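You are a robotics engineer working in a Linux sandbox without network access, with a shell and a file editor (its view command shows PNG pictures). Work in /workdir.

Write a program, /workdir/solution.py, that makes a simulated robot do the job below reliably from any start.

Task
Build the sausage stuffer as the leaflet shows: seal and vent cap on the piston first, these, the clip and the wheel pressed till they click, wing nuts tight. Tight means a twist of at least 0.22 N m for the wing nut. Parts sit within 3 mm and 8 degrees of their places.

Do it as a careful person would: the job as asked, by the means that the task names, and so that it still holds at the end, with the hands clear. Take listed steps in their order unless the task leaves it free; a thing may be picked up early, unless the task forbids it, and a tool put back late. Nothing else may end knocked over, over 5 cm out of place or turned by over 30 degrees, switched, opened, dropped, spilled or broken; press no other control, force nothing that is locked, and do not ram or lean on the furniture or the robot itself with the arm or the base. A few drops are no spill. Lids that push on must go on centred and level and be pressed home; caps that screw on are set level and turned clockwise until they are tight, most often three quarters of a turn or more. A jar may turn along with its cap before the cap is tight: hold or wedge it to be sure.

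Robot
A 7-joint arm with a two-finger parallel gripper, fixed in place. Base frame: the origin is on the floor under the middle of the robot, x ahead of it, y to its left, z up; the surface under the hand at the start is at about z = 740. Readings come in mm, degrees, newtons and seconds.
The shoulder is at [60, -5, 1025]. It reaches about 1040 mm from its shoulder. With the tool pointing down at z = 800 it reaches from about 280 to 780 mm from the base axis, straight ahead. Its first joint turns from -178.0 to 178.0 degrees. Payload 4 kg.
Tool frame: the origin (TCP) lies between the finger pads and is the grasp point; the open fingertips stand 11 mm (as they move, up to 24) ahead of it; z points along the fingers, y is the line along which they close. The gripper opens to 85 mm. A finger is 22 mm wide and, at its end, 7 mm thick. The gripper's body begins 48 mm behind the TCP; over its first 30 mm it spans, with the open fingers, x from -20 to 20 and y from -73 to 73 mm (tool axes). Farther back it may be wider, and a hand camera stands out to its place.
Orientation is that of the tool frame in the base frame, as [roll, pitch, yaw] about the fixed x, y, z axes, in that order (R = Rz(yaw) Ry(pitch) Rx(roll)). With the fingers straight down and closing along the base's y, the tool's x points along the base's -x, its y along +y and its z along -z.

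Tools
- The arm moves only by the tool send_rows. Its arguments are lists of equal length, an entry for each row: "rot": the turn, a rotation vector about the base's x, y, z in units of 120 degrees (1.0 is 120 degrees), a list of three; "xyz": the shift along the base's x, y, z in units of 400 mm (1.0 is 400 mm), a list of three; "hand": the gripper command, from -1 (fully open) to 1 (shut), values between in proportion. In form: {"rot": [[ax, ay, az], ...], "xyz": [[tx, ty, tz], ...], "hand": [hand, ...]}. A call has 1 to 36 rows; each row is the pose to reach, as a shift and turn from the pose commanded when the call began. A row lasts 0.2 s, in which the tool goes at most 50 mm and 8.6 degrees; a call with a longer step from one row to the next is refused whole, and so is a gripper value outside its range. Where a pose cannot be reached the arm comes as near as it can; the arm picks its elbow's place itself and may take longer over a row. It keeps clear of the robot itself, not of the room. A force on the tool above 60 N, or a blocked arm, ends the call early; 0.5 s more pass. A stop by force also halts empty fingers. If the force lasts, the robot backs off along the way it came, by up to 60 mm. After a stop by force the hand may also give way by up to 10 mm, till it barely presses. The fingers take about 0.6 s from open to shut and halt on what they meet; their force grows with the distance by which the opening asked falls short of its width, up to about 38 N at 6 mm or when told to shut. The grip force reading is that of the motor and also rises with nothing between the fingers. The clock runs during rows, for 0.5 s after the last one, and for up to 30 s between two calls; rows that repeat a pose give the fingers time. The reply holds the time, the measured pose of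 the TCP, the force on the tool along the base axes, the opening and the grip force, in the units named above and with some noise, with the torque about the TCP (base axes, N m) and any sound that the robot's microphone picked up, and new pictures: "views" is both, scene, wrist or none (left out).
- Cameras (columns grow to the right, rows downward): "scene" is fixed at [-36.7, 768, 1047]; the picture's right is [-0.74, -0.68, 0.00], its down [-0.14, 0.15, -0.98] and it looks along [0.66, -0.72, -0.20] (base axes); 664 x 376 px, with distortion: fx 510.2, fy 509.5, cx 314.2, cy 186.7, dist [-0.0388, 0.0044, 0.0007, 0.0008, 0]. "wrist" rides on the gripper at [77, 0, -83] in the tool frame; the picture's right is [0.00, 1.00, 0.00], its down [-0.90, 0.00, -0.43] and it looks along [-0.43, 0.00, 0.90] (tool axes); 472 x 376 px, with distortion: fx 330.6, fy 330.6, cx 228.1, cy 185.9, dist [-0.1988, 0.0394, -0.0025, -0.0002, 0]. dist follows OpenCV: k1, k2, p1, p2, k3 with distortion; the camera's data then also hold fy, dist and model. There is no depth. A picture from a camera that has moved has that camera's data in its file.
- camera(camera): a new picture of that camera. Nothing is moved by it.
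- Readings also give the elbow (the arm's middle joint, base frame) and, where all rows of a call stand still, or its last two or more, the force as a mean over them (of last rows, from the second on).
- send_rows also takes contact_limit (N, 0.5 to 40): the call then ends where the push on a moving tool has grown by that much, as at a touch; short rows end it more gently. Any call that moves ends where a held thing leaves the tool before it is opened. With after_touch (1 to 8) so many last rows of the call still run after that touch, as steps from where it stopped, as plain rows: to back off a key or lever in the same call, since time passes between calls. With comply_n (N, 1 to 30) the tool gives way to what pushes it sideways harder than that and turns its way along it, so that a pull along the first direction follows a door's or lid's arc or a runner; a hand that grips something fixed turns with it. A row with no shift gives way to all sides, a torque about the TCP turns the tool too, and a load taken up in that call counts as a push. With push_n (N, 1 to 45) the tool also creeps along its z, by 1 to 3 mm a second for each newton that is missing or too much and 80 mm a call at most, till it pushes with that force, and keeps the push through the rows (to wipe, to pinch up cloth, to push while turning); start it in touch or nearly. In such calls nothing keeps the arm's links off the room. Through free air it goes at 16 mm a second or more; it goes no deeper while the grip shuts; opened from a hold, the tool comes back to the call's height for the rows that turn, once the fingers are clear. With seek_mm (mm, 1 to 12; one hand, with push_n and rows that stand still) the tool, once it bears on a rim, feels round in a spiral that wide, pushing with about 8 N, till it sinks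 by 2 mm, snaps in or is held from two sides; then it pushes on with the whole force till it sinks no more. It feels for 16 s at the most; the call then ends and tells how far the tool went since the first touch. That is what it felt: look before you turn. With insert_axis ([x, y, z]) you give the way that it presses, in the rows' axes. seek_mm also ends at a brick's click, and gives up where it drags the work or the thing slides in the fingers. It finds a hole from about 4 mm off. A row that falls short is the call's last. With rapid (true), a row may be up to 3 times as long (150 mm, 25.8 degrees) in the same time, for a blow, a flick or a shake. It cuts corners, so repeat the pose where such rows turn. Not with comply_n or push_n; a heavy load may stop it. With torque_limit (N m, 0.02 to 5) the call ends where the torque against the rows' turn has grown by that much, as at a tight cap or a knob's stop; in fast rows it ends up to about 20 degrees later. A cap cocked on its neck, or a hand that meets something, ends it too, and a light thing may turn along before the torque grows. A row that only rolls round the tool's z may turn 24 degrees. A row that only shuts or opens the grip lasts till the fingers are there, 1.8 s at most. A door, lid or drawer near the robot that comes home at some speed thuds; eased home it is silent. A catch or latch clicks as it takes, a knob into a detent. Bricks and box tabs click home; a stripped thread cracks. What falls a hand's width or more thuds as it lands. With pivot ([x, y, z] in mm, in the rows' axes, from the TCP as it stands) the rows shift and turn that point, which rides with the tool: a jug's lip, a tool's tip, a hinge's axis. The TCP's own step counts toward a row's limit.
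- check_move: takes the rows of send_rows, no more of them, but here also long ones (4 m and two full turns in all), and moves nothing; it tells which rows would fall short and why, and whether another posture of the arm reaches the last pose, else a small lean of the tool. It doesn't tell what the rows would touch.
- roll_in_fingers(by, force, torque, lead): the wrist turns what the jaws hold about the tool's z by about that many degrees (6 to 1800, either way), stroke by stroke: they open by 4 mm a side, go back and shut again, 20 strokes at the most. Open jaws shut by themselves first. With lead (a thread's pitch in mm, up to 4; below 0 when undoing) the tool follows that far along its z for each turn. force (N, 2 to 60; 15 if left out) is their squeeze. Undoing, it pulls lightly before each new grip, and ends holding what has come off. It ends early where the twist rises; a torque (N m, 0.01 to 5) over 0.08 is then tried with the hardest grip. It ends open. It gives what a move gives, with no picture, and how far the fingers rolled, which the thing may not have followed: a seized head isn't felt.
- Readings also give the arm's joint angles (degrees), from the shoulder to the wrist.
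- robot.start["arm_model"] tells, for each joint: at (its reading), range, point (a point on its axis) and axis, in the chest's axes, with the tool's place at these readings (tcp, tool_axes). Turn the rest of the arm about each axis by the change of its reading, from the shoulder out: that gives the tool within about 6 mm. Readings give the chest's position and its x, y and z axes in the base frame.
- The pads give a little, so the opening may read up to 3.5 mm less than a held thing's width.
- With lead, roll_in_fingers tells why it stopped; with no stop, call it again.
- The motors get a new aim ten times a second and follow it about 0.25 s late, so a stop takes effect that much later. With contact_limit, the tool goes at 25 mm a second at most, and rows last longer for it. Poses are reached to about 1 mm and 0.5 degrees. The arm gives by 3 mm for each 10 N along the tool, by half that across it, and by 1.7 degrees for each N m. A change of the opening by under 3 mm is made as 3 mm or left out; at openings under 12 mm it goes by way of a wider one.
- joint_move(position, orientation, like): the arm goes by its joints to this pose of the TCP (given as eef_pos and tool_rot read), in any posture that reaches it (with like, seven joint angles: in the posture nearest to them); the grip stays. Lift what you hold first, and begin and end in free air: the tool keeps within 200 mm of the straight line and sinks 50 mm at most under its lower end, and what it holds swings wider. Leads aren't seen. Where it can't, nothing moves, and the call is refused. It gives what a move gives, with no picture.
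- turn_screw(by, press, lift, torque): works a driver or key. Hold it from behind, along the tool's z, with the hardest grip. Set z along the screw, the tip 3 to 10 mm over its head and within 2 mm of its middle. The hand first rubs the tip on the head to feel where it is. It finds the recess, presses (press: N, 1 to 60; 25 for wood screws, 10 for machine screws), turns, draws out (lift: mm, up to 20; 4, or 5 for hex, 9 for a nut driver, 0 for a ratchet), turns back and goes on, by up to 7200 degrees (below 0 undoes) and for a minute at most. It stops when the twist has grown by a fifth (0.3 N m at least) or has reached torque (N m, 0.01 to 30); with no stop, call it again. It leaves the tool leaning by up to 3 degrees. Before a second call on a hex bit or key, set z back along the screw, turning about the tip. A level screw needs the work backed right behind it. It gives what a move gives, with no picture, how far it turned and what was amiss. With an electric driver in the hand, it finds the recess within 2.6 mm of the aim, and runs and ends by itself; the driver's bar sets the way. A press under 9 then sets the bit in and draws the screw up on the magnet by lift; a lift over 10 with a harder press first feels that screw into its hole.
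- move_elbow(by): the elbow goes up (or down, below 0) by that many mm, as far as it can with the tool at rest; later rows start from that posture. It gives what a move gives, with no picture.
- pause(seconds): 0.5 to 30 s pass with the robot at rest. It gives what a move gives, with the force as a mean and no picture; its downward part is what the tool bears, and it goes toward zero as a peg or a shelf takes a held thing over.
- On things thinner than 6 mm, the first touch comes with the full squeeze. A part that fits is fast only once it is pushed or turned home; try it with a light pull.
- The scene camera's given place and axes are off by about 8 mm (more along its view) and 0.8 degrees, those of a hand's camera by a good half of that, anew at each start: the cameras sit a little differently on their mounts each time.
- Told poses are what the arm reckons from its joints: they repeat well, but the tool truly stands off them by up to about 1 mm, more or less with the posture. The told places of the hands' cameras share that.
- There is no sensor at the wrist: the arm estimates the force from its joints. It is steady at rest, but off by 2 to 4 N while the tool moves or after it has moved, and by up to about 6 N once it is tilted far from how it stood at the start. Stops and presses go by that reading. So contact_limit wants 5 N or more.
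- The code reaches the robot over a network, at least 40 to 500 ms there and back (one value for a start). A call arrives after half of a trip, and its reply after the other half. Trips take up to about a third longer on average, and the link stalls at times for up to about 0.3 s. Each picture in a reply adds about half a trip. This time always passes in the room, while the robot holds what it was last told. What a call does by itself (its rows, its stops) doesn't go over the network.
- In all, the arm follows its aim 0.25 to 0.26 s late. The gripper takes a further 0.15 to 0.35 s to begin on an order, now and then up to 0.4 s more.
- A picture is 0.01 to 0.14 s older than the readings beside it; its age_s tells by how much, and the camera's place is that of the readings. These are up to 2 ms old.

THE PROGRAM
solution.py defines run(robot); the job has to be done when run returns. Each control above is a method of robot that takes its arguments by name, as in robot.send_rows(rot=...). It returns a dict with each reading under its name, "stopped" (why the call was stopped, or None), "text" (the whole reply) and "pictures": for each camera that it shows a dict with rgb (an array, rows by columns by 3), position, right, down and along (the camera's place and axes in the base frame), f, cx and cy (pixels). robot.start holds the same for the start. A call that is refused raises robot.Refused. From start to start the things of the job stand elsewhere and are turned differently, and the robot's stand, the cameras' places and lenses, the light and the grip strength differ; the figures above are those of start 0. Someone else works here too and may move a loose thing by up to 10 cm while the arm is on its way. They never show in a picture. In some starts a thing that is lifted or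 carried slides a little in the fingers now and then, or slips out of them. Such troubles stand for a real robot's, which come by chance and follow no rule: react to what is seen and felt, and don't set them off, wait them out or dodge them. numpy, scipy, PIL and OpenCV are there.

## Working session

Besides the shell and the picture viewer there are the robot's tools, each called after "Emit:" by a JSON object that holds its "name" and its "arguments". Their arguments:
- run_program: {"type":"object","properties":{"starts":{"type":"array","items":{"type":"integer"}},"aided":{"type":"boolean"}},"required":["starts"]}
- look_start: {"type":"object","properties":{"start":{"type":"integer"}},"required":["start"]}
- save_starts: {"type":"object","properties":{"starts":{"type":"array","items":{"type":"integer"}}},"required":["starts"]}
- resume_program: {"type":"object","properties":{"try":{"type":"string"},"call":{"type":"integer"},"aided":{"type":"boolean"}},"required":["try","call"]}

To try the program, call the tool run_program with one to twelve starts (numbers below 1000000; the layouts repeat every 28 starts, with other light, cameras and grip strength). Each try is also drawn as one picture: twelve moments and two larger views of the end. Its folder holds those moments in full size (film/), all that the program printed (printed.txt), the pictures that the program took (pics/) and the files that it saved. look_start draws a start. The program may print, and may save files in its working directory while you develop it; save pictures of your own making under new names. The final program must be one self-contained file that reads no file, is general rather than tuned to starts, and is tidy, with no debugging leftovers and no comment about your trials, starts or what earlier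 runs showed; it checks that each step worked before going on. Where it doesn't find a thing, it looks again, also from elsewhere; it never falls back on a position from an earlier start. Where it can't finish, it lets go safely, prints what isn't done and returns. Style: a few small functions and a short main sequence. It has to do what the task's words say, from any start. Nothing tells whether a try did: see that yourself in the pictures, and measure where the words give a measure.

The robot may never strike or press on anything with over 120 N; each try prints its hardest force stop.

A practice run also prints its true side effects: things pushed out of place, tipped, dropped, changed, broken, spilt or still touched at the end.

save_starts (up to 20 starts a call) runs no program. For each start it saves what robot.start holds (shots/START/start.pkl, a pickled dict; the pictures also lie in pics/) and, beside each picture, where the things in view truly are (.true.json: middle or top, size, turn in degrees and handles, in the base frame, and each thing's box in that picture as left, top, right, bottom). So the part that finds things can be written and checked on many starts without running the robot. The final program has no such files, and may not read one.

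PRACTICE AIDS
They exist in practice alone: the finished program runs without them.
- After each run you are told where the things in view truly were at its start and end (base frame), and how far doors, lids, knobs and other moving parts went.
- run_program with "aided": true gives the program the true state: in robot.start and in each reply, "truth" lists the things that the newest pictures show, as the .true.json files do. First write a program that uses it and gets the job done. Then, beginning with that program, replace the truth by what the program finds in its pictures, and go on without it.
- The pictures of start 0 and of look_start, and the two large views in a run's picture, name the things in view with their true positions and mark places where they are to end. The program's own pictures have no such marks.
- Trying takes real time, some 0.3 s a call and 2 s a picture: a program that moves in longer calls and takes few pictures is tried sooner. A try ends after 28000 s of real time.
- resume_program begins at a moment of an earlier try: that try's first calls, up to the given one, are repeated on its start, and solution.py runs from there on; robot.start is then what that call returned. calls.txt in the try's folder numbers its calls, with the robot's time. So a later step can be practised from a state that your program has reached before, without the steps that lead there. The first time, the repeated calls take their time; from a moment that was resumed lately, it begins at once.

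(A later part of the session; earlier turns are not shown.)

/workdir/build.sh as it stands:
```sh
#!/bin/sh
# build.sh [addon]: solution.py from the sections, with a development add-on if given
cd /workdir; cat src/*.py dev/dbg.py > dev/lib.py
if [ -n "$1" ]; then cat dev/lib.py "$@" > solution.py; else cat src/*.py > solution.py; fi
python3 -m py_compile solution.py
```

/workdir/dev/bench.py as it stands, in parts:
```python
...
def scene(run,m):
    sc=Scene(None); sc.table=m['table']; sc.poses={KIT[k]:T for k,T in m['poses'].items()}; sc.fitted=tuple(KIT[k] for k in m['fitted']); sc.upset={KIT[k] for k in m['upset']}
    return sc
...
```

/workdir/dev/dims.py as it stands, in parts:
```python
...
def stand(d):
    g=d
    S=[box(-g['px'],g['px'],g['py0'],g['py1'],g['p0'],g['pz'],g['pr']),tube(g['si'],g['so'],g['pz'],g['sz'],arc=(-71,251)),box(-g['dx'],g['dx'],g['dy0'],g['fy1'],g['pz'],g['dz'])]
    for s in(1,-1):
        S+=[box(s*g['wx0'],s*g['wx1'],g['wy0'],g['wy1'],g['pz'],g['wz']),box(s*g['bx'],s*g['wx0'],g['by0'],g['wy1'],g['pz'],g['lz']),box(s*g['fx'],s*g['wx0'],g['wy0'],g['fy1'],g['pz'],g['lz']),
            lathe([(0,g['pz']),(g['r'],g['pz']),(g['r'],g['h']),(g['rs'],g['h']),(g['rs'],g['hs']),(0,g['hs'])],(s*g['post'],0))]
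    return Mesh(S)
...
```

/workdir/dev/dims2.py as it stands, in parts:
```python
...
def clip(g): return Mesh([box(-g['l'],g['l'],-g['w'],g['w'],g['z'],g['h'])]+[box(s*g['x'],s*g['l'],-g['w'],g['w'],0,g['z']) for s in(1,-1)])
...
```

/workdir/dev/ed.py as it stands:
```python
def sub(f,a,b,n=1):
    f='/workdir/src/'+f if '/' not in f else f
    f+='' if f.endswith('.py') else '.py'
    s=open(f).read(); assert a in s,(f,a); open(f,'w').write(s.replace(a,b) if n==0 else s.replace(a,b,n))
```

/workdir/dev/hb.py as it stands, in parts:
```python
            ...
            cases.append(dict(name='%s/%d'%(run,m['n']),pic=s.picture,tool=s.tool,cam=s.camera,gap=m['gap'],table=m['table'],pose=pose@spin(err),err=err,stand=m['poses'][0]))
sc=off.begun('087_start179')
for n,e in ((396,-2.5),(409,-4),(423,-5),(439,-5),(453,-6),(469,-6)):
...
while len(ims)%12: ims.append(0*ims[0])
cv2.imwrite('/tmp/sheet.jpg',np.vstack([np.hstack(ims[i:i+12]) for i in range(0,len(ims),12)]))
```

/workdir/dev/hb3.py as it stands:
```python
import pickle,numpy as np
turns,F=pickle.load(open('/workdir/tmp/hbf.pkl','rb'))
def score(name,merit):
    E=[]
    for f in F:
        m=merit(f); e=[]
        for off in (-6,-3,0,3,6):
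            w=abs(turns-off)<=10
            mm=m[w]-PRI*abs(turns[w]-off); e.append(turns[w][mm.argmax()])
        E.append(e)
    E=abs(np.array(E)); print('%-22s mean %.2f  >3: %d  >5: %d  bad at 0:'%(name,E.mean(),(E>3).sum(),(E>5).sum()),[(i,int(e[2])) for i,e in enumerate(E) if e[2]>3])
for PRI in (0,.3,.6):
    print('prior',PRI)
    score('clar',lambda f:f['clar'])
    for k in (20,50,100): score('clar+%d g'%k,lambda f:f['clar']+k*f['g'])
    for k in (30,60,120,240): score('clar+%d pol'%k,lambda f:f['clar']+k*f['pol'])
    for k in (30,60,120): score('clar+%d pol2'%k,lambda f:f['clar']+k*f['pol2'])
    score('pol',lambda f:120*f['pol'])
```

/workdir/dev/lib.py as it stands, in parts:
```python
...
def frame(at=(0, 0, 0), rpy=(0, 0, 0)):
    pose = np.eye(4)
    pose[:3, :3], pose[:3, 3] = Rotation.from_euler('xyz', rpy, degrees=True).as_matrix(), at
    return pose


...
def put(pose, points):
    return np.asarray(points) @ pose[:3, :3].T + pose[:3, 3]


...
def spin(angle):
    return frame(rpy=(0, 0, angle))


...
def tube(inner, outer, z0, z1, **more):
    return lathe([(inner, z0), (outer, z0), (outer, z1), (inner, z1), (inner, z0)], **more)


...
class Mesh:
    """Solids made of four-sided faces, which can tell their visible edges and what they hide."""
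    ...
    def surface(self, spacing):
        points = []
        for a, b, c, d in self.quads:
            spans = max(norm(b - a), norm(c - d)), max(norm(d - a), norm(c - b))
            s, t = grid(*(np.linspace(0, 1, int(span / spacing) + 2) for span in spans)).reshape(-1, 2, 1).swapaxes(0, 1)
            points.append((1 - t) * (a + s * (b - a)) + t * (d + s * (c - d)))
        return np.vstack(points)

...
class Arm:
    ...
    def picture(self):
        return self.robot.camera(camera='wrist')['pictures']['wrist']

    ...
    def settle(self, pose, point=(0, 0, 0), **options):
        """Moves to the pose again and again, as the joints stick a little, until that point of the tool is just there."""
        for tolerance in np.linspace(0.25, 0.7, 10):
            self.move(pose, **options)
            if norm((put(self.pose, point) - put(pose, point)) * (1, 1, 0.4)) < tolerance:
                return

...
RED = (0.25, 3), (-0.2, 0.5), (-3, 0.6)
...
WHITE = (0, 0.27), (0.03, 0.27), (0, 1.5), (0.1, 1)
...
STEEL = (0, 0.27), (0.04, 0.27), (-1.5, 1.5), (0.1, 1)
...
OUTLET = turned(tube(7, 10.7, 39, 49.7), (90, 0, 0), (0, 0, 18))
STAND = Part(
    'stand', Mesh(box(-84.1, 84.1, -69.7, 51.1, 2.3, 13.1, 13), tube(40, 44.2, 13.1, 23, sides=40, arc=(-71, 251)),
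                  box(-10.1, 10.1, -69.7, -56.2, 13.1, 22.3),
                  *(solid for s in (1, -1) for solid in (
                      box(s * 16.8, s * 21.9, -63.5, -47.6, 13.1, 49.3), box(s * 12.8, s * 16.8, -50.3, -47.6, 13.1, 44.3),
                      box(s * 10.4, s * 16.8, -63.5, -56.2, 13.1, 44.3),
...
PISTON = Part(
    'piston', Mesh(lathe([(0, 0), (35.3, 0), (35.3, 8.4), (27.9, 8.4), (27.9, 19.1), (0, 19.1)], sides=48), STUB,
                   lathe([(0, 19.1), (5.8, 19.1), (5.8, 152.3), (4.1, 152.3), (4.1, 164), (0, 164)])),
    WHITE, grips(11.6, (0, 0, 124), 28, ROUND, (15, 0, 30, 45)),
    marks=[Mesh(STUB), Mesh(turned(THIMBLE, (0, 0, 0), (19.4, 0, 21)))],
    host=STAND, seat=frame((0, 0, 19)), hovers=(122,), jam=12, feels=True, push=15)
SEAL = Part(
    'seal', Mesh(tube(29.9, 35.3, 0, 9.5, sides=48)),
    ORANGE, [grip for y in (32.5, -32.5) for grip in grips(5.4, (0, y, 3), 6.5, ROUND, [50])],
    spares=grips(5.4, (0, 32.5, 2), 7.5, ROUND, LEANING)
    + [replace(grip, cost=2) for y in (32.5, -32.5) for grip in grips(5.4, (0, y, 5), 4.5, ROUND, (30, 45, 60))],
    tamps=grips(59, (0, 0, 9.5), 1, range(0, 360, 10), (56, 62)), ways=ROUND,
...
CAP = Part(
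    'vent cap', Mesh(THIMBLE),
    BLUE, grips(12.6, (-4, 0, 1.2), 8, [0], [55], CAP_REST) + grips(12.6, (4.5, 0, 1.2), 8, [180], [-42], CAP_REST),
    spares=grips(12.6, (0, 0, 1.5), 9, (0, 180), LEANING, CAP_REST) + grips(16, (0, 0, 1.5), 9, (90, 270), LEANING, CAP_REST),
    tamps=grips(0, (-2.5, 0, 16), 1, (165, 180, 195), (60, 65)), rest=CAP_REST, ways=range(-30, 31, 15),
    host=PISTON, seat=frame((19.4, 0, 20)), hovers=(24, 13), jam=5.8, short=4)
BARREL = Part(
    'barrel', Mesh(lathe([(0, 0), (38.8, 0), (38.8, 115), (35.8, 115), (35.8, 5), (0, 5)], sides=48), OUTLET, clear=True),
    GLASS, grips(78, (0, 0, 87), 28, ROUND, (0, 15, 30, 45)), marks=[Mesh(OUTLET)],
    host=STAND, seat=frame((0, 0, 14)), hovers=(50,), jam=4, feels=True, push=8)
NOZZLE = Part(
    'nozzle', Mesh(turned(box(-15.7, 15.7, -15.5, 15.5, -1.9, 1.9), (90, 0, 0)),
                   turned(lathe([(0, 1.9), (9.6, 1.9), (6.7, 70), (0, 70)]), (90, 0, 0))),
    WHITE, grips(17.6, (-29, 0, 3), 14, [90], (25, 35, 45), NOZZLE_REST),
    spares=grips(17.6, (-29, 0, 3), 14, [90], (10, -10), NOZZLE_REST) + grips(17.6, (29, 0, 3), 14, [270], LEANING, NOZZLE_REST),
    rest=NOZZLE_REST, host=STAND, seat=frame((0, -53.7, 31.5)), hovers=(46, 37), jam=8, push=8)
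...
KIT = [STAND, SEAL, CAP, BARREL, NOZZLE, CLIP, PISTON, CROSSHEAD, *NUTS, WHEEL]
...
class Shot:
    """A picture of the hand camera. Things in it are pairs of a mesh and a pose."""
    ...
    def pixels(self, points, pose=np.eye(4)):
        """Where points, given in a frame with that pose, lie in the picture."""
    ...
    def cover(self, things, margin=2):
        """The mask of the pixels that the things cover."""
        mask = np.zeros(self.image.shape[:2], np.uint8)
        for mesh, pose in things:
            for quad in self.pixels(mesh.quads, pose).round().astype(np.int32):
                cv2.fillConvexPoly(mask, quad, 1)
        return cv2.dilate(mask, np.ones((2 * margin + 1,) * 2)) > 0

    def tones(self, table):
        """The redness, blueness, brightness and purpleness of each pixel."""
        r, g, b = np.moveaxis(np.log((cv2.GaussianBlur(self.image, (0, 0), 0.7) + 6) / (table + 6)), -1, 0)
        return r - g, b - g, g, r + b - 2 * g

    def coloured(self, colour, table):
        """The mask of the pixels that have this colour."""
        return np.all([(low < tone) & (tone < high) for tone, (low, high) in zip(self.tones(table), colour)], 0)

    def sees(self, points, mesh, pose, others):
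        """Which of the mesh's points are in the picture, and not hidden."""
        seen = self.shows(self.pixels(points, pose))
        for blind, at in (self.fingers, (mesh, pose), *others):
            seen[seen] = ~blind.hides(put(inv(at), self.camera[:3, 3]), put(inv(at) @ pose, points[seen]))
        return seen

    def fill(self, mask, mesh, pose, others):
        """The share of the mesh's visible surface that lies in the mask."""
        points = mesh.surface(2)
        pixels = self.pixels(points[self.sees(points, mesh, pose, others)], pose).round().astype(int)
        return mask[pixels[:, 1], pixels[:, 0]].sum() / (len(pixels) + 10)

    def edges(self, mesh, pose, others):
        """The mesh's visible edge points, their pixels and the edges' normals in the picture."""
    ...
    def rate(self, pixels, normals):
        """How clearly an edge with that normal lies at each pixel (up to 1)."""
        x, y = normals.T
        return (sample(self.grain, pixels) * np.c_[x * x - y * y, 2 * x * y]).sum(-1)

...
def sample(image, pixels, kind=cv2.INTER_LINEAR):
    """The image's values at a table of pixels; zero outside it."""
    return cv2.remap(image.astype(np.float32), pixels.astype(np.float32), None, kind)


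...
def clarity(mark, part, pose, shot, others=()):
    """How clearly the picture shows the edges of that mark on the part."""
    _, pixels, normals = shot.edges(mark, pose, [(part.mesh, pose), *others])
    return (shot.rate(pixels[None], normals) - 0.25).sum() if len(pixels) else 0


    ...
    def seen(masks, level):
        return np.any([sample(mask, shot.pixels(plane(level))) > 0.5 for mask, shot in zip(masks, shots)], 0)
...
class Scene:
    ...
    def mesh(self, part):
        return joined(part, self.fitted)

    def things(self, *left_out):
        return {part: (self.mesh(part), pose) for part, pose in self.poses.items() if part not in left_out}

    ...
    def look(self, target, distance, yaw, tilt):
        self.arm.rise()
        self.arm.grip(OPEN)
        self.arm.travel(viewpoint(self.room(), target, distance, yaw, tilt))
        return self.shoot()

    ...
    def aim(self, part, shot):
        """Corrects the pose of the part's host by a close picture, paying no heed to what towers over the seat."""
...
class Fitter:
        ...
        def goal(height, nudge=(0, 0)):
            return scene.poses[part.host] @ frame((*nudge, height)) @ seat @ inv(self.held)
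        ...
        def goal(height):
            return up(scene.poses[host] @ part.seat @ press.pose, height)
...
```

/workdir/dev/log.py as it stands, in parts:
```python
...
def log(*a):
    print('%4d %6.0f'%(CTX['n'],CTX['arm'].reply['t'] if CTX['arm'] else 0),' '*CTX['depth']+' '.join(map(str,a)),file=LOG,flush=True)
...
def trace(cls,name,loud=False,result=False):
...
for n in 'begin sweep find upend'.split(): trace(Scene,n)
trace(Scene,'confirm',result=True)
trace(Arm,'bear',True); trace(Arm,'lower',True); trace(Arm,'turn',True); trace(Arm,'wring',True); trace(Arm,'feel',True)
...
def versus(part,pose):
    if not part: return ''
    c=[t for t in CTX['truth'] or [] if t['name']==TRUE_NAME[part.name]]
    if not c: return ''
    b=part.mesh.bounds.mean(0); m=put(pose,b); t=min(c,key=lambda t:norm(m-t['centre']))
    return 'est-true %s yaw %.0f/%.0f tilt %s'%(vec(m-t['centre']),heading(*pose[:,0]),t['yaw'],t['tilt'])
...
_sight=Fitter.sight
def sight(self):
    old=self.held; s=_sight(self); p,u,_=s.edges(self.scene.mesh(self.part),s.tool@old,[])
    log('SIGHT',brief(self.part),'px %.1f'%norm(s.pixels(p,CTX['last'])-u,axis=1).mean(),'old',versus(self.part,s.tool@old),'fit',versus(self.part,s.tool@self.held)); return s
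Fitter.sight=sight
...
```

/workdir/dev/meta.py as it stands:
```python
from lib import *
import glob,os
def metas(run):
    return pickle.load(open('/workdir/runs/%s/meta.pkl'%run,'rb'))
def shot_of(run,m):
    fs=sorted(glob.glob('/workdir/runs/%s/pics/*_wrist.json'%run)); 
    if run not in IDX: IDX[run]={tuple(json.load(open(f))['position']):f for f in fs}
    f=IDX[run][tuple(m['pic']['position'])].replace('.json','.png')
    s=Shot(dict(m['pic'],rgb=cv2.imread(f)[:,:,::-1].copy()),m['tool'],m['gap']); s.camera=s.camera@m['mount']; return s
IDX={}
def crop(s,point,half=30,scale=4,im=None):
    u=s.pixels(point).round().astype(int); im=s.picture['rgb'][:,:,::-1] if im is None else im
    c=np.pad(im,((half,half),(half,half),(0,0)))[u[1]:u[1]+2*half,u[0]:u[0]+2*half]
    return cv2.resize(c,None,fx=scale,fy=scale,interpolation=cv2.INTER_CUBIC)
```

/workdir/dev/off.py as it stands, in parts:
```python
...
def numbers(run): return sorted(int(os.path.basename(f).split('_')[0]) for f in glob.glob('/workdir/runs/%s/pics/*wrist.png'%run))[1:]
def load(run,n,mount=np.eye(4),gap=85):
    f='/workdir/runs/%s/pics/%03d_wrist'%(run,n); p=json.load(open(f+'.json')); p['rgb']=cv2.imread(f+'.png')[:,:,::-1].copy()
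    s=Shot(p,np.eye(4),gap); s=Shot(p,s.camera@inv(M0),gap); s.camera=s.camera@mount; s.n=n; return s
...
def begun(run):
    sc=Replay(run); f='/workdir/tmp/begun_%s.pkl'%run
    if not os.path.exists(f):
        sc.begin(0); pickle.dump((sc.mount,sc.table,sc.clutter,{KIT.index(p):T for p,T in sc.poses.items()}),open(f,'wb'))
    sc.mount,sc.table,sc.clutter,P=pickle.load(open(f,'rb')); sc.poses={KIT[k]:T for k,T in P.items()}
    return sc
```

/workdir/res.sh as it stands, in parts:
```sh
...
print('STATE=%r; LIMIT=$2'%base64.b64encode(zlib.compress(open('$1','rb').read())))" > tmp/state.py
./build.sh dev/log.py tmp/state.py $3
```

```bash
cd /workdir/dev; export OMP_NUM_THREADS=1 OPENBLAS_NUM_THREADS=1; sed -n '/^def viewpoint/,/^$/p' ../src/f_plan.py; cat > hs.py <<'E'
from meta import *
import off
B,N=KIT.index(BARREL),KIT.index(NOZZLE); ims=[]; mark=BARREL.marks[0]; out=[]
def measure(name,s,stand,table,others):
    pose=stand@BARREL.seat; others=[(STAND.mesh,stand),*others]
    pts=mark.surface(2); seen=s.sees(pts,mark,pose,others)
    if seen.sum()<40: return
    eye=put(inv(pose),s.camera[:3,3]); ang=np.degrees(np.arctan2(-eye[1]-45,eye[2]-18))
    red=s.fill(s.coloured(RED,table),mark,pose,others); wh=s.fill(s.coloured(WHITE,table),mark,pose,others); st=s.fill(s.coloured(STEEL,table),mark,pose,others)
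    r,b,g,p=(np.median(sample(t,s.pixels(pts[seen][None],pose))) for t in s.tones(table))
    print('%2d %-20s n %3d ang %3.0f d %3.0f red %.2f white %.2f steel %.2f | r %.2f b %.2f g %.2f p %.2f'%(len(ims),name,seen.sum(),ang,norm(eye),red,wh,st,r,b,g,p))
    im=crop(s,put(pose,(0,-45,18)),35,2); cv2.putText(im,'%d'%len(ims),(2,12),0,.4,(0,255,255)); ims.append(im)
for f in sorted(glob.glob('/workdir/runs/0[6-8]*/meta.pkl')):
    run=f.split('/')[-2]
    try: M=pickle.load(open(f,'rb'))
    except Exception as e: continue
    for m in M:
        if m.get('part')==N and B in m['fitted'] and m['held'] is not None:
            s=shot_of(run,m); measure('%s/%d'%(run,m['n']),s,m['poses'][0],m['table'],[(NOZZLE.mesh,s.tool@m['held'])]); break
sc=off.begun('087_start179')
for n in off.numbers('087_start179'):
    if 480<n<530: measure('179/%d'%n,off.load('087_start179',n,sc.mount),sc.poses[STAND],sc.table,[])
while len(ims)%12: ims.append(0*ims[0])
cv2.imwrite('/tmp/sheet.jpg',np.vstack([np.hstack(ims[i:i+12]) for i in range(0,len(ims),12)]))
E
time python3 hs.py
```

```text
def viewpoint(room, target, distance, yaw, tilt):
    """A pose from which the hand camera faces the target, as near to the wish as there is room for."""
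    wishes = product(range(-135, 181, 45), range(-75, 76, 25), range(-50, 51, 10), (0, 40, 90, 200))
    for roll, turn, lean, back in sorted(wishes, key=lambda wish: norm(np.divide(wish, (130, 25, 8, 50)))):
        view = frame(target) @ hand(heading(*target - SHOULDER) + yaw + turn, tilt + lean)
        pose = view @ twist(np.r_[0, 0, 0, LENS_AXIS * roll]) @ frame(-LENS - LENS_AXIS * (distance + back))
        if room.cost(up(pose, -15), OPEN) < 1 and strain(pose, pose) < 1:
            return pose
    raise Trouble('there is no room to look')

 0 061_start110/403     n 602 ang  -3 d 190 red 0.17 white 0.30 steel 0.82 | r 0.17 b 0.10 g -0.08 p 0.27
 1 061_start111/514     n 342 ang  -1 d 185 red 0.17 white 0.41 steel 0.86 | r 0.20 b 0.11 g -0.06 p 0.31
 2 061_start114/2152    n 609 ang  -3 d 191 red 0.13 white 0.45 steel 0.90 | r 0.15 b 0.10 g -0.02 p 0.25
 3 061_start115/325     n 602 ang  -3 d 195 red 0.13 white 0.51 steel 0.86 | r 0.16 b 0.10 g 0.01 p 0.26
 4 061_start125/473     n 602 ang  -3 d 198 red 0.04 white 0.40 steel 0.95 | r 0.15 b 0.11 g -0.03 p 0.26
 5 061_start126/339     n 609 ang  -3 d 193 red 0.14 white 0.00 steel 0.85 | r 0.13 b 0.08 g -0.24 p 0.21
 6 061_start127/388     n 342 ang  -1 d 194 red 0.30 white 0.33 steel 0.74 | r 0.22 b 0.10 g -0.24 p 0.31
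 7 061_start128/454     n 602 ang  -3 d 185 red 0.09 white 0.55 steel 0.91 | r 0.13 b 0.10 g 0.03 p 0.24
 8 061_start129/344     n 609 ang  -4 d 198 red 0.08 white 0.09 steel 0.92 | r 0.15 b 0.09 g -0.14 p 0.24
 9 061_start130/357     n 602 ang  -2 d 188 red 0.14 white 0.35 steel 0.85 | r 0.17 b 0.11 g -0.06 p 0.26
10 061_start22/388      n 602 ang  -2 d 188 red 0.08 white 0.57 steel 0.90 | r 0.15 b 0.11 g 0.04 p 0.26
11 061_start25/533      n 602 ang  -4 d 189 red 0.05 white 0.10 steel 0.94 | r 0.14 b 0.08 g -0.17 p 0.22
12 071_start134/349     n 342 ang  -1 d 198 red 0.20 white 0.34 steel 0.80 | r 0.19 b 0.10 g -0.15 p 0.28
13 075_start146/379     n 602 ang  -2 d 187 red 0.15 white 0.57 steel 0.86 | r 0.18 b 0.10 g 0.08 p 0.27
14 075_start147/463     n 609 ang  -3 d 187 red 0.06 white 0.60 steel 0.94 | r 0.15 b 0.10 g 0.03 p 0.25
15 075_start148/393     n 351 ang  -2 d 185 red 0.13 white 0.30 steel 0.89 | r 0.17 b 0.11 g -0.13 p 0.28
16 075_start149/475     n 342 ang  -1 d 186 red 0.26 white 0.37 steel 0.81 | r 0.21 b 0.10 g -0.18 p 0.31
17 075_start150/347     n 602 ang  -3 d 185 red 0.10 white 0.55 steel 0.92 | r 0.14 b 0.10 g 0.03 p 0.25
18 075_start151/472     n 342 ang  -2 d 183 red 0.14 white 0.55 steel 0.88 | r 0.18 b 0.11 g 0.04 p 0.29
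19 075_start152/320     n 609 ang  -3 d 185 red 0.10 white 0.03 steel 0.89 | r 0.15 b 0.08 g -0.18 p 0.24
20 075_start153/790     n 602 ang  -3 d 189 red 0.98 white 0.03 steel 0.04 | r 0.35 b 0.14 g -0.30 p 0.49
21 075_start154/347     n 342 ang  -1 d 184 red 0.22 white 0.09 steel 0.80 | r 0.20 b 0.09 g -0.43 p 0.29
22 075_start155/527     n 602 ang  -3 d 182 red 0.12 white 0.57 steel 0.88 | r 0.18 b 0.10 g 0.07 p 0.28
23 075_start156/656     n 602 ang  -3 d 185 red 0.09 white 0.49 steel 0.93 | r 0.15 b 0.10 g 0.00 p 0.25
24 075_start157/327     n 602 ang  -3 d 187 red 0.15 white 0.45 steel 0.85 | r 0.15 b 0.10 g -0.01 p 0.25
25 082_start153/769     n 602 ang  -3 d 190 red 0.75 white 0.07 steel 0.36 | r 0.29 b 0.13 g -0.20 p 0.43
26 084_start153/746     n 609 ang  -4 d 188 red 0.96 white 0.00 steel 0.06 | r 0.40 b 0.15 g -0.30 p 0.54
27 086_start158/383     n 609 ang  -3 d 186 red 0.16 white 0.47 steel 0.89 | r 0.15 b 0.10 g -0.02 p 0.26
28 086_start159/370     n 602 ang  -4 d 191 red 0.15 white 0.00 steel 0.82 | r 0.17 b 0.06 g -0.28 p 0.24
29 086_start160/357     n 342 ang  -2 d 187 red 0.20 white 0.19 steel 0.75 | r 0.20 b 0.07 g -0.27 p 0.26
30 086_start161/412     n 602 ang  -3 d 197 red 0.12 white 0.03 steel 0.89 | r 0.16 b 0.08 g -0.17 p 0.24
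31 086_start162/526     n 342 ang  -2 d 186 red 0.19 white 0.40 steel 0.80 | r 0.21 b 0.10 g -0.12 p 0.31
32 086_start163/425     n 602 ang  -2 d 188 red 0.16 white 0.67 steel 0.85 | r 0.19 b 0.10 g 0.16 p 0.28
33 086_start164/422     n 602 ang  -2 d 189 red 0.04 white 0.74 steel 0.94 | r 0.14 b 0.11 g 0.15 p 0.26
34 086_start165/604     n 609 ang  -3 d 192 red 0.07 white 0.60 steel 0.94 | r 0.14 b 0.10 g 0.03 p 0.24
35 086_start166/363     n 602 ang  -4 d 185 red 0.23 white 0.02 steel 0.79 | r 0.17 b 0.07 g -0.25 p 0.26
36 086_start167/512     n 609 ang  -2 d 193 red 0.10 white 0.62 steel 0.92 | r 0.17 b 0.11 g 0.07 p 0.28
37 086_start168/318     n 609 ang  -3 d 193 red 0.15 white 0.63 steel 0.85 | r 0.14 b 0.11 g 0.06 p 0.25
38 086_start169/328     n 609 ang  -3 d 196 red 0.14 white 0.27 steel 0.89 | r 0.16 b 0.09 g -0.13 p 0.25
39 179/487              n 591 ang  -2 d 241 red 0.97 white 0.00 steel 0.06 | r 0.82 b 0.10 g -1.16 p 0.91
40 179/503              n 564 ang   1 d 243 red 0.98 white 0.00 steel 0.00 | r 1.03 b 0.07 g -1.58 p 1.10
41 179/509              n 395 ang  29 d 303 red 0.68 white 0.00 steel 0.30 | r 0.90 b 0.10 g -1.33 p 0.97
42 179/515              n 398 ang  21 d 233 red 0.82 white 0.00 steel 0.16 | r 1.30 b 0.06 g -1.75 p 1.34
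43 179/526              n 602 ang  -4 d 188 red 0.98 white 0.00 steel 0.00 | r 0.42 b 0.15 g -0.50 p 0.57
44 179/528              n 602 ang  -4 d 178 red 0.98 white 0.00 steel 0.00 | r 0.38 b 0.15 g -0.37 p 0.53
real	0m3.786s
user	0m2.300s
sys	0m0.133s
```

View /tmp/sheet.jpg

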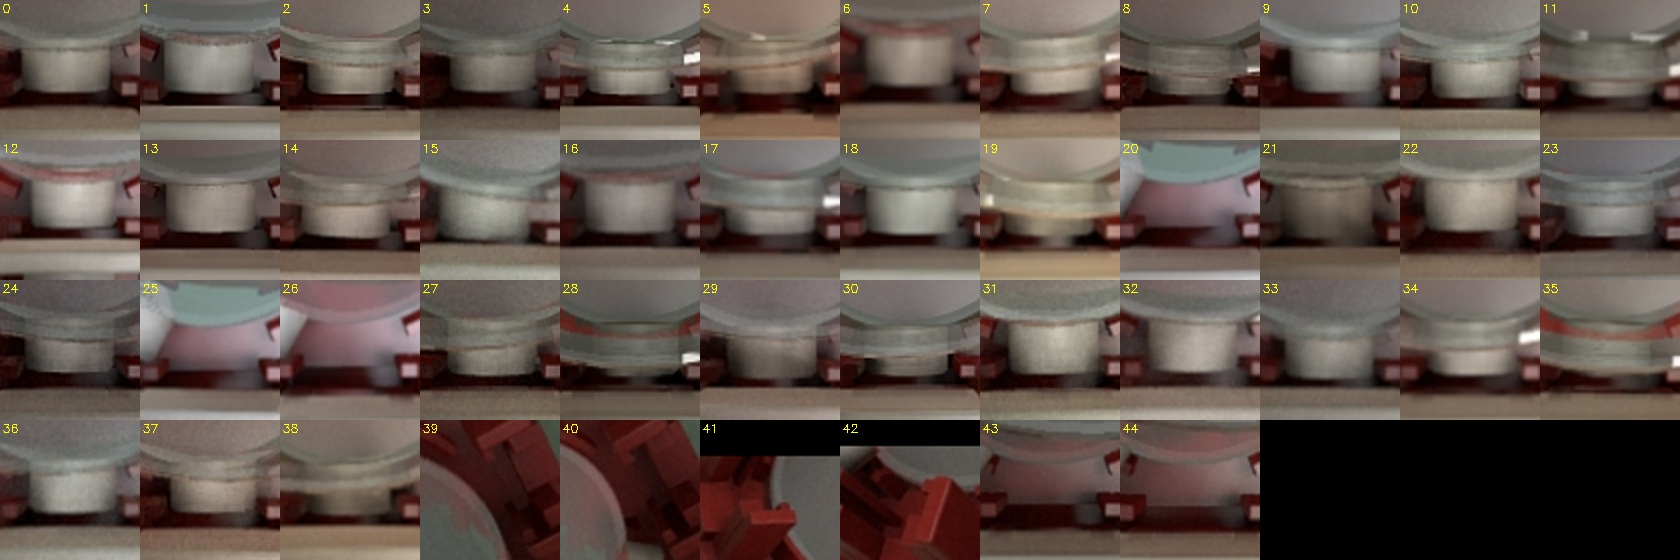

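```bash
cd /workdir/dev; export OMP_NUM_THREADS=1 OPENBLAS_NUM_THREADS=1; cat > hb2.py <<'E'
from lib import *
cases=pickle.load(open('/workdir/tmp/hb.pkl','rb'))
turns=np.arange(-24,24.1,1); F=[]
mark=BARREL.marks[0]; RIM=Mesh(tube(35.3,39.3,106,115.5,sides=48))
ims=[]
for i,c in enumerate(cases):
    s=Shot(c['pic'],c['tool'],c['gap']); s.camera=c['cam']
    red,blue,g,purple=s.tones(c['table'])
    f={}; rim=s.cover([(RIM,c['pose'])],2)
    if i in (1,13,30,31,51,53):
        im=s.picture['rgb'][:,:,::-1].copy(); im[rim&~cv2.erode(np.uint8(rim),np.ones((3,3))).astype(bool)]=(0,255,0); ims.append(im)
    f['clar']=[clarity(mark,BARREL,c['pose']@spin(t),s) for t in turns]
    f['clar2']=[clarity(mark,BARREL,c['pose']@spin(t),s,[(RIM,c['pose'])]) for t in turns]
    f['g']=[sample(g,s.pixels(mark.surface(3)[None],c['pose']@spin(t))).mean() for t in turns]
    g2=[];g3=[]
    for t in turns:
        u=s.pixels(mark.surface(3)[None],c['pose']@spin(t)); w=1-sample(rim,u); g2.append((sample(g,u)*w).sum()/(w.sum()+1e-6))
    f['g2']=g2
    u=s.pixels(mark.surface(3)[None],c['pose']); w=1-sample(rim,u); fillv=(sample(g,u)*w).sum()/(w.sum()+1e-6)
    gi=np.where(rim,fillv,g)
    f['g3']=[sample(gi,s.pixels(mark.surface(3)[None],c['pose']@spin(t))).mean() for t in turns]
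    gi=np.where(rim,-.3,g)
    f['g4']=[sample(gi,s.pixels(mark.surface(3)[None],c['pose']@spin(t))).mean() for t in turns]
    F.append({k:np.array(v) for k,v in f.items()})
pickle.dump((turns,F),open('/workdir/tmp/hbf.pkl','wb'))
cv2.imwrite('/tmp/sheet.jpg',np.vstack([np.hstack(ims[:3]),np.hstack(ims[3:])]))
E
python3 hb2.py; sed -i '/^for PRI/,$d' hb3.py; cat >> hb3.py <<'E'
for PRI in (0,.5,1):
    print('prior',PRI)
    for c in ('clar','clar2'):
      for g in ('g','g2','g3','g4'):
        for k in (60,120): score('%s+%d %s'%(c,k,g),lambda f:f[c]+k*f[g])
E
python3 hb3.py
```

```text
prior 0
clar+60 g              mean 1.44  >3: 19  >5: 9  bad at 0: [(30, 10), (31, 4), (51, 6), (53, 4)]
clar+120 g             mean 1.38  >3: 17  >5: 6  bad at 0: [(30, 9), (31, 4), (53, 4)]
clar+60 g2             mean 1.42  >3: 23  >5: 8  bad at 0: [(30, 9), (31, 5), (50, 4), (51, 6), (53, 4)]
clar+120 g2            mean 1.63  >3: 32  >5: 15  bad at 0: [(30, 8), (31, 10), (33, 6), (49, 4), (50, 4), (53, 4)]
clar+60 g3             mean 1.44  >3: 20  >5: 9  bad at 0: [(30, 7), (31, 5), (51, 6), (53, 4)]
clar+120 g3            mean 1.40  >3: 19  >5: 9  bad at 0: [(30, 7), (31, 5), (51, 6), (53, 4)]
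clar+60 g4             mean 1.47  >3: 19  >5: 9  bad at 0: [(30, 10), (31, 5), (51, 6), (53, 4)]
clar+120 g4            mean 1.37  >3: 18  >5: 8  bad at 0: [(16, 10), (30, 10), (31, 4), (53, 4)]
clar2+60 g             mean 1.58  >3: 19  >5: 14  bad at 0: [(9, 10), (10, 10), (11, 9), (12, 10), (30, 4)]
clar2+120 g            mean 1.79  >3: 38  >5: 25  bad at 0: [(9, 10), (10, 10), (11, 9), (12, 10), (30, 7), (31, 5), (32, 7), (50, 5), (74, 5)]
clar2+60 g2            mean 1.58  >3: 24  >5: 12  bad at 0: [(31, 10), (50, 5), (53, 4), (74, 5)]
clar2+120 g2           mean 1.92  >3: 44  >5: 26  bad at 0: [(27, 9), (31, 10), (33, 7), (49, 5), (50, 5), (51, 10), (53, 4), (54, 9), (74, 5)]
clar2+60 g3            mean 1.45  >3: 15  >5: 10  bad at 0: [(30, 7), (53, 4)]
clar2+120 g3           mean 1.44  >3: 16  >5: 11  bad at 0: [(30, 7), (53, 4)]
clar2+60 g4            mean 1.44  >3: 17  >5: 11  bad at 0: [(30, 7), (53, 4)]
clar2+120 g4           mean 1.56  >3: 23  >5: 11  bad at 0: [(16, 10), (30, 4), (31, 5), (53, 4)]
prior 0.5
clar+60 g              mean 1.34  >3: 16  >5: 8  bad at 0: [(30, 9), (31, 4)]
clar+120 g             mean 1.30  >3: 11  >5: 5  bad at 0: [(30, 9), (31, 4)]
clar+60 g2             mean 1.32  >3: 18  >5: 6  bad at 0: [(30, 8), (31, 4), (53, 4)]
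clar+120 g2            mean 1.44  >3: 22  >5: 7  bad at 0: [(31, 4), (50, 4), (53, 4)]
clar+60 g3             mean 1.38  >3: 18  >5: 9  bad at 0: [(30, 7), (31, 4), (51, 6), (53, 4)]
clar+120 g3            mean 1.35  >3: 19  >5: 8  bad at 0: [(30, 7), (31, 4), (53, 4)]
clar+60 g4             mean 1.41  >3: 20  >5: 11  bad at 0: [(30, 7), (31, 4), (51, 6), (53, 4)]
clar+120 g4            mean 1.40  >3: 21  >5: 9  bad at 0: [(30, 9), (31, 4), (53, 4)]
clar2+60 g             mean 1.42  >3: 14  >5: 10  bad at 0: []
clar2+120 g            mean 1.60  >3: 27  >5: 17  bad at 0: [(9, 10), (10, 10), (11, 9), (30, 4), (31, 5), (32, 7)]
clar2+60 g2            mean 1.38  >3: 18  >5: 8  bad at 0: [(31, 9), (53, 4)]
clar2+120 g2           mean 1.62  >3: 33  >5: 15  bad at 0: [(31, 10), (50, 5), (51, 10), (53, 4), (74, 5)]
clar2+60 g3            mean 1.31  >3: 14  >5: 6  bad at 0: [(30, 7), (53, 4)]
clar2+120 g3           mean 1.32  >3: 15  >5: 5  bad at 0: [(53, 4)]
clar2+60 g4            mean 1.32  >3: 14  >5: 6  bad at 0: [(53, 4)]
clar2+120 g4           mean 1.43  >3: 18  >5: 9  bad at 0: [(53, 4)]
prior 1
clar+60 g              mean 1.43  >3: 24  >5: 11  bad at 0: [(30, 9), (31, 4)]
clar+120 g             mean 1.36  >3: 20  >5: 8  bad at 0: [(30, 8)]
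clar+60 g2             mean 1.39  >3: 24  >5: 9  bad at 0: [(31, 4), (53, 4)]
clar+120 g2            mean 1.43  >3: 25  >5: 8  bad at 0: [(31, 4), (50, 4), (53, 4)]
clar+60 g3             mean 1.37  >3: 24  >5: 11  bad at 0: [(30, 7), (31, 4), (53, 4)]
clar+120 g3            mean 1.38  >3: 23  >5: 10  bad at 0: [(30, 7), (31, 4), (53, 4)]
clar+60 g4             mean 1.42  >3: 25  >5: 13  bad at 0: [(30, 7), (31, 4), (53, 4)]
clar+120 g4            mean 1.44  >3: 26  >5: 12  bad at 0: [(30, 8), (31, 4), (53, 4)]
clar2+60 g             mean 1.45  >3: 21  >5: 14  bad at 0: []
clar2+120 g            mean 1.63  >3: 29  >5: 16  bad at 0: [(9, 10), (11, 9), (30, 4)]
clar2+60 g2            mean 1.48  >3: 26  >5: 15  bad at 0: [(31, 9)]
clar2+120 g2           mean 1.56  >3: 27  >5: 16  bad at 0: [(31, 10)]
clar2+60 g3            mean 1.41  >3: 25  >5: 13  bad at 0: []
clar2+120 g3           mean 1.42  >3: 23  >5: 12  bad at 0: []
clar2+60 g4            mean 1.38  >3: 21  >5: 12  bad at 0: []
clar2+120 g4           mean 1.42  >3: 24  >5: 14  bad at 0: []
```

```bash
cd /workdir/dev; cat > e_.py <<'E'
from ed import sub
sub('d_vision','''def clarity(mark, part, pose, shot, others=()):
    """How clearly the picture shows the edges of that mark on the part."""
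    _, pixels, normals = shot.edges(mark, pose, [(part.mesh, pose), *others])
    return (shot.rate(pixels[None], normals) - 0.25).sum() if len(pixels) else 0
''','''def clarity(mark, part, pose, shot, tint, others=()):
    """How clearly the picture shows that mark on the part: by its edges, and by the tint of the pixels within them."""
    _, pixels, normals = shot.edges(mark, pose, [(part.mesh, pose), *others])
    sharpness = (shot.rate(pixels[None], normals) - 0.25).sum() if len(pixels) else 0
    return sharpness + sample(tint, shot.pixels(mark.surface(3)[None], pose)).mean()
''')
sub('d_vision','''    greys = {shot: shot.tones(table)[3].clip(0, 0.2) * part.mesh.clear for shot in shots}

    def merit(mark, pose):
        return sum(clarity(mark, part, pose, shot, others) + 150 * sample(grey, shot.pixels(mark.surface(3)[None], pose)).mean()
                   for shot, grey in greys.items())
    return max(product(part.marks, (pose @ spin(angle) for angle in range(0, 360, 3))), key=lambda pair: merit(*pair))[1]
''','''    greys = {shot: 150 * shot.tones(table)[3].clip(0, 0.2) * part.mesh.clear for shot in shots}

    def merit(mark, pose):
        return sum(clarity(mark, part, pose, shot, grey, others) for shot, grey in greys.items())
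    return max(product(part.marks, (pose @ spin(angle) for angle in range(0, 360, 3))), key=lambda pair: merit(*pair))[1]


def swivel(pose, shot, table):
    """By what small angle the barrel is turned from that pose; its outlet is lighter than the stand behind it."""
    light = 120 * shot.tones(table)[2]
    return max(np.arange(-10, 10.1, 0.5),
               key=lambda angle: clarity(*BARREL.marks, BARREL, pose @ spin(angle), shot, light) - abs(angle) / 2)
''')
sub('h_fitter','''        if self.part is BARREL:
            turns = map(spin, (0, *np.arange(-10, 10.1, 0.5)))
            self.held = self.held @ max(turns, key=lambda turn: max(3, clarity(*BARREL.marks, BARREL, pose @ turn, shot)))
        self.scene.poses[self.part] = shot.tool @ self.held
        return shot
''','''        self.scene.poses[self.part] = shot.tool @ self.held
        return shot, pose
''')
sub('h_fitter','''"""Checks whether the part has slid in the fingers, and returns the picture."""''','''"""Checks whether the part has slid in the fingers; returns the picture and the part's pose in it."""''')
sub('h_fitter','''        def goal(height, nudge=(0, 0)):
            return scene.poses[part.host] @ frame((*nudge, height)) @ seat @ inv(self.held)
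''','''        def goal(height, nudge=(0, 0), turn=0):
            return scene.poses[part.host] @ frame((*nudge, height)) @ seat @ inv(self.held @ spin(turn))
''')
sub('h_fitter','''                scene.aim(part, self.sight())
            arm.settle(goal(height, nudge), self.held[:3, 3])
''','''                shot, seen = self.sight()
                scene.aim(part, shot)
            turn = swivel(seen, shot, scene.table) if part is BARREL and attempt % 2 == 0 else 0
            arm.settle(goal(height, nudge, turn), self.held[:3, 3])
''')
sub('g_scene','''    def confirm(self, part, seat):''','''    def slotted(self):
        """Tells whether the barrel's outlet lies in the stand's slot, where it hides the red plate."""
        pose = self.poses[STAND] @ BARREL.seat
        shot = self.look(put(pose, OUTLET.mean((0, 1))), 230, 0, 35)
        return shot.fill(shot.coloured(RED, self.table), *BARREL.marks, pose, self.things(BARREL).values()) < 0.5

    def confirm(self, part, seat):''')
sub('g_scene','''                if found[2, 3] - pose[2, 3] > part.jam:      # it stands on the rim of its seat
                    self.poses[part] = found
''','''                if found[2, 3] - pose[2, 3] > part.jam or part is BARREL and not self.slotted():
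                    self.poses[part] = found                 # it stands on the rim of its seat
''')
E
python3 e_.py; cd ..; python3 - <<'E'
s=open('dev/log.py').read()
s=s.replace("old=self.held; s=_sight(self); p,u","old=self.held; r=_sight(self); s=r[0]; p,u").replace("versus(self.part,s.tool@self.held)); return s","versus(self.part,s.tool@self.held)); return r")
s=s.replace("trace(Scene,'confirm',result=True)","trace(Scene,'confirm',result=True); trace(Scene,'slotted',result=True)\n_swivel=swivel\ndef swivel(*a):\n    r=_swivel(*a); log('SWIVEL',r); return r")
open('dev/log.py','w').write(s)
E
./build.sh dev/log.py; cat res.sh; awk 'length>130' src/*.py; sed -n 440,460p runs/087_start179/calls.txt | tr '\n' ';'
```

```text
#!/bin/sh
# res.sh state.pkl limit: a build that resumes from a saved state
cd /workdir; python3 -c "
import zlib,base64,sys
print('STATE=%r; LIMIT=$2'%base64.b64encode(zlib.compress(open('$1','rb').read())))" > tmp/state.py
./build.sh dev/log.py tmp/state.py $3
440 885.6 s send_rows;441 886.7 s send_rows;442 887.8 s send_rows;443 889.0 s send_rows;444 890.1 s send_rows;445 891.3 s send_rows;446 892.4 s send_rows;447 893.5 s send_rows;448 899.4 s send_rows;449 900.8 s send_rows;450 918.0 s send_rows;451 919.3 s send_rows;452 921.1 s send_rows;453 922.5 s send_rows;454 922.8 s camera;455 924.8 s send_rows;456 932.0 s joint_move;457 939.1 s joint_move;458 940.8 s send_rows;459 941.0 s camera;460 943.0 s send_rows;
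```

```bash
cd /workdir/dev; export OMP_NUM_THREADS=1 OPENBLAS_NUM_THREADS=1; cat > t_.py <<'E'
from off import *
sc=begun('087_start179')
P={KIT.index(p):T for p,T in sc.poses.items() if p not in (SEAL,CAP)}
P[KIT.index(PISTON)]=frame((642,34,740),(0,0,-132))
pickle.dump(dict(step=4,n=453,mount=sc.mount,table=sc.table,clutter=np.uint16(sc.clutter[::2,::2]),poses=P,fitted=[1,2],seats={3:BARREL.seat},opening=85),open('/workdir/tmp/s179.pkl','wb'))
E
python3 t_.py; cd ..; ./res.sh tmp/s179.pkl 800
```

```text
(no output)
```

Emit:
{"name": "resume_program", "arguments": {"try": "087_start179", "call": 453, "aided": true}}

```text
start 179: the program ran to its end; ended at 1685 s after 347 calls; force stops 0; side effects: none; picture: runs/088_start179/film.png
truly, at the start (base frame, mm): stuffer stand middle [601.0, 199.0, 824.0], turned -107.0 degrees; stuffer barrel middle [636.0, 439.0, 797.0], turned 137.0 degrees; stuffing nozzle middle [436.0, 134.0, 751.0], turned -91.0 degrees; stuffer piston middle [654.0, 31.0, 822.0], turned -140.0 degrees; stuffer crosshead middle [488.0, -21.0, 751.0], turned -122.0 degrees; nozzle clip middle [525.0, 381.0, 748.0], turned 175.0 degrees; piston seal middle [458.0, 315.0, 745.0], turned -53.0 degrees; vent cap middle [381.0, -147.0, 746.0], turned 116.0 degrees; wing nut middle [383.0, 397.0, 750.0], turned 135.0 degrees; wing nut middle [378.0, 21.0, 750.0], turned 113.0 degrees; hand wheel middle [753.0, -82.0, 752.0], turned 52.0 degrees; yellow sprouting tier middle [466.0, -240.0, 761.0], turned 61.0 degrees
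truly, at the end (base frame, mm): stuffer stand middle [601.0, 200.0, 824.0], turned -107.0 degrees; stuffer barrel middle [605.0, 198.0, 811.0], turned -107.0 degrees; stuffing nozzle middle [438.0, 126.0, 751.0], turned -93.0 degrees; stuffer piston middle [654.0, 30.0, 822.0], turned -141.0 degrees; stuffer crosshead middle [488.0, -21.0, 751.0], turned -122.0 degrees; nozzle clip middle [525.0, 381.0, 748.0], turned 175.0 degrees; piston seal middle [654.0, 30.0, 754.0], turned -30.0 degrees; vent cap middle [639.0, 18.0, 768.0], turned 168.0 degrees; wing nut middle [383.0, 397.0, 750.0], turned 135.0 degrees; wing nut middle [378.0, 21.0, 750.0], turned 113.0 degrees; hand wheel middle [756.0, -65.0, 756.0], turned 94.0 degrees; leaflet middle [854.0, 197.0, 873.0], turned -89.0 degrees
Trying to fit the barrel: it slipped out of the fingers.
Trying to fit the barrel: it is not on its seat.
Trying to fit the barrel: it is not on its seat.
cut at the call limit
```

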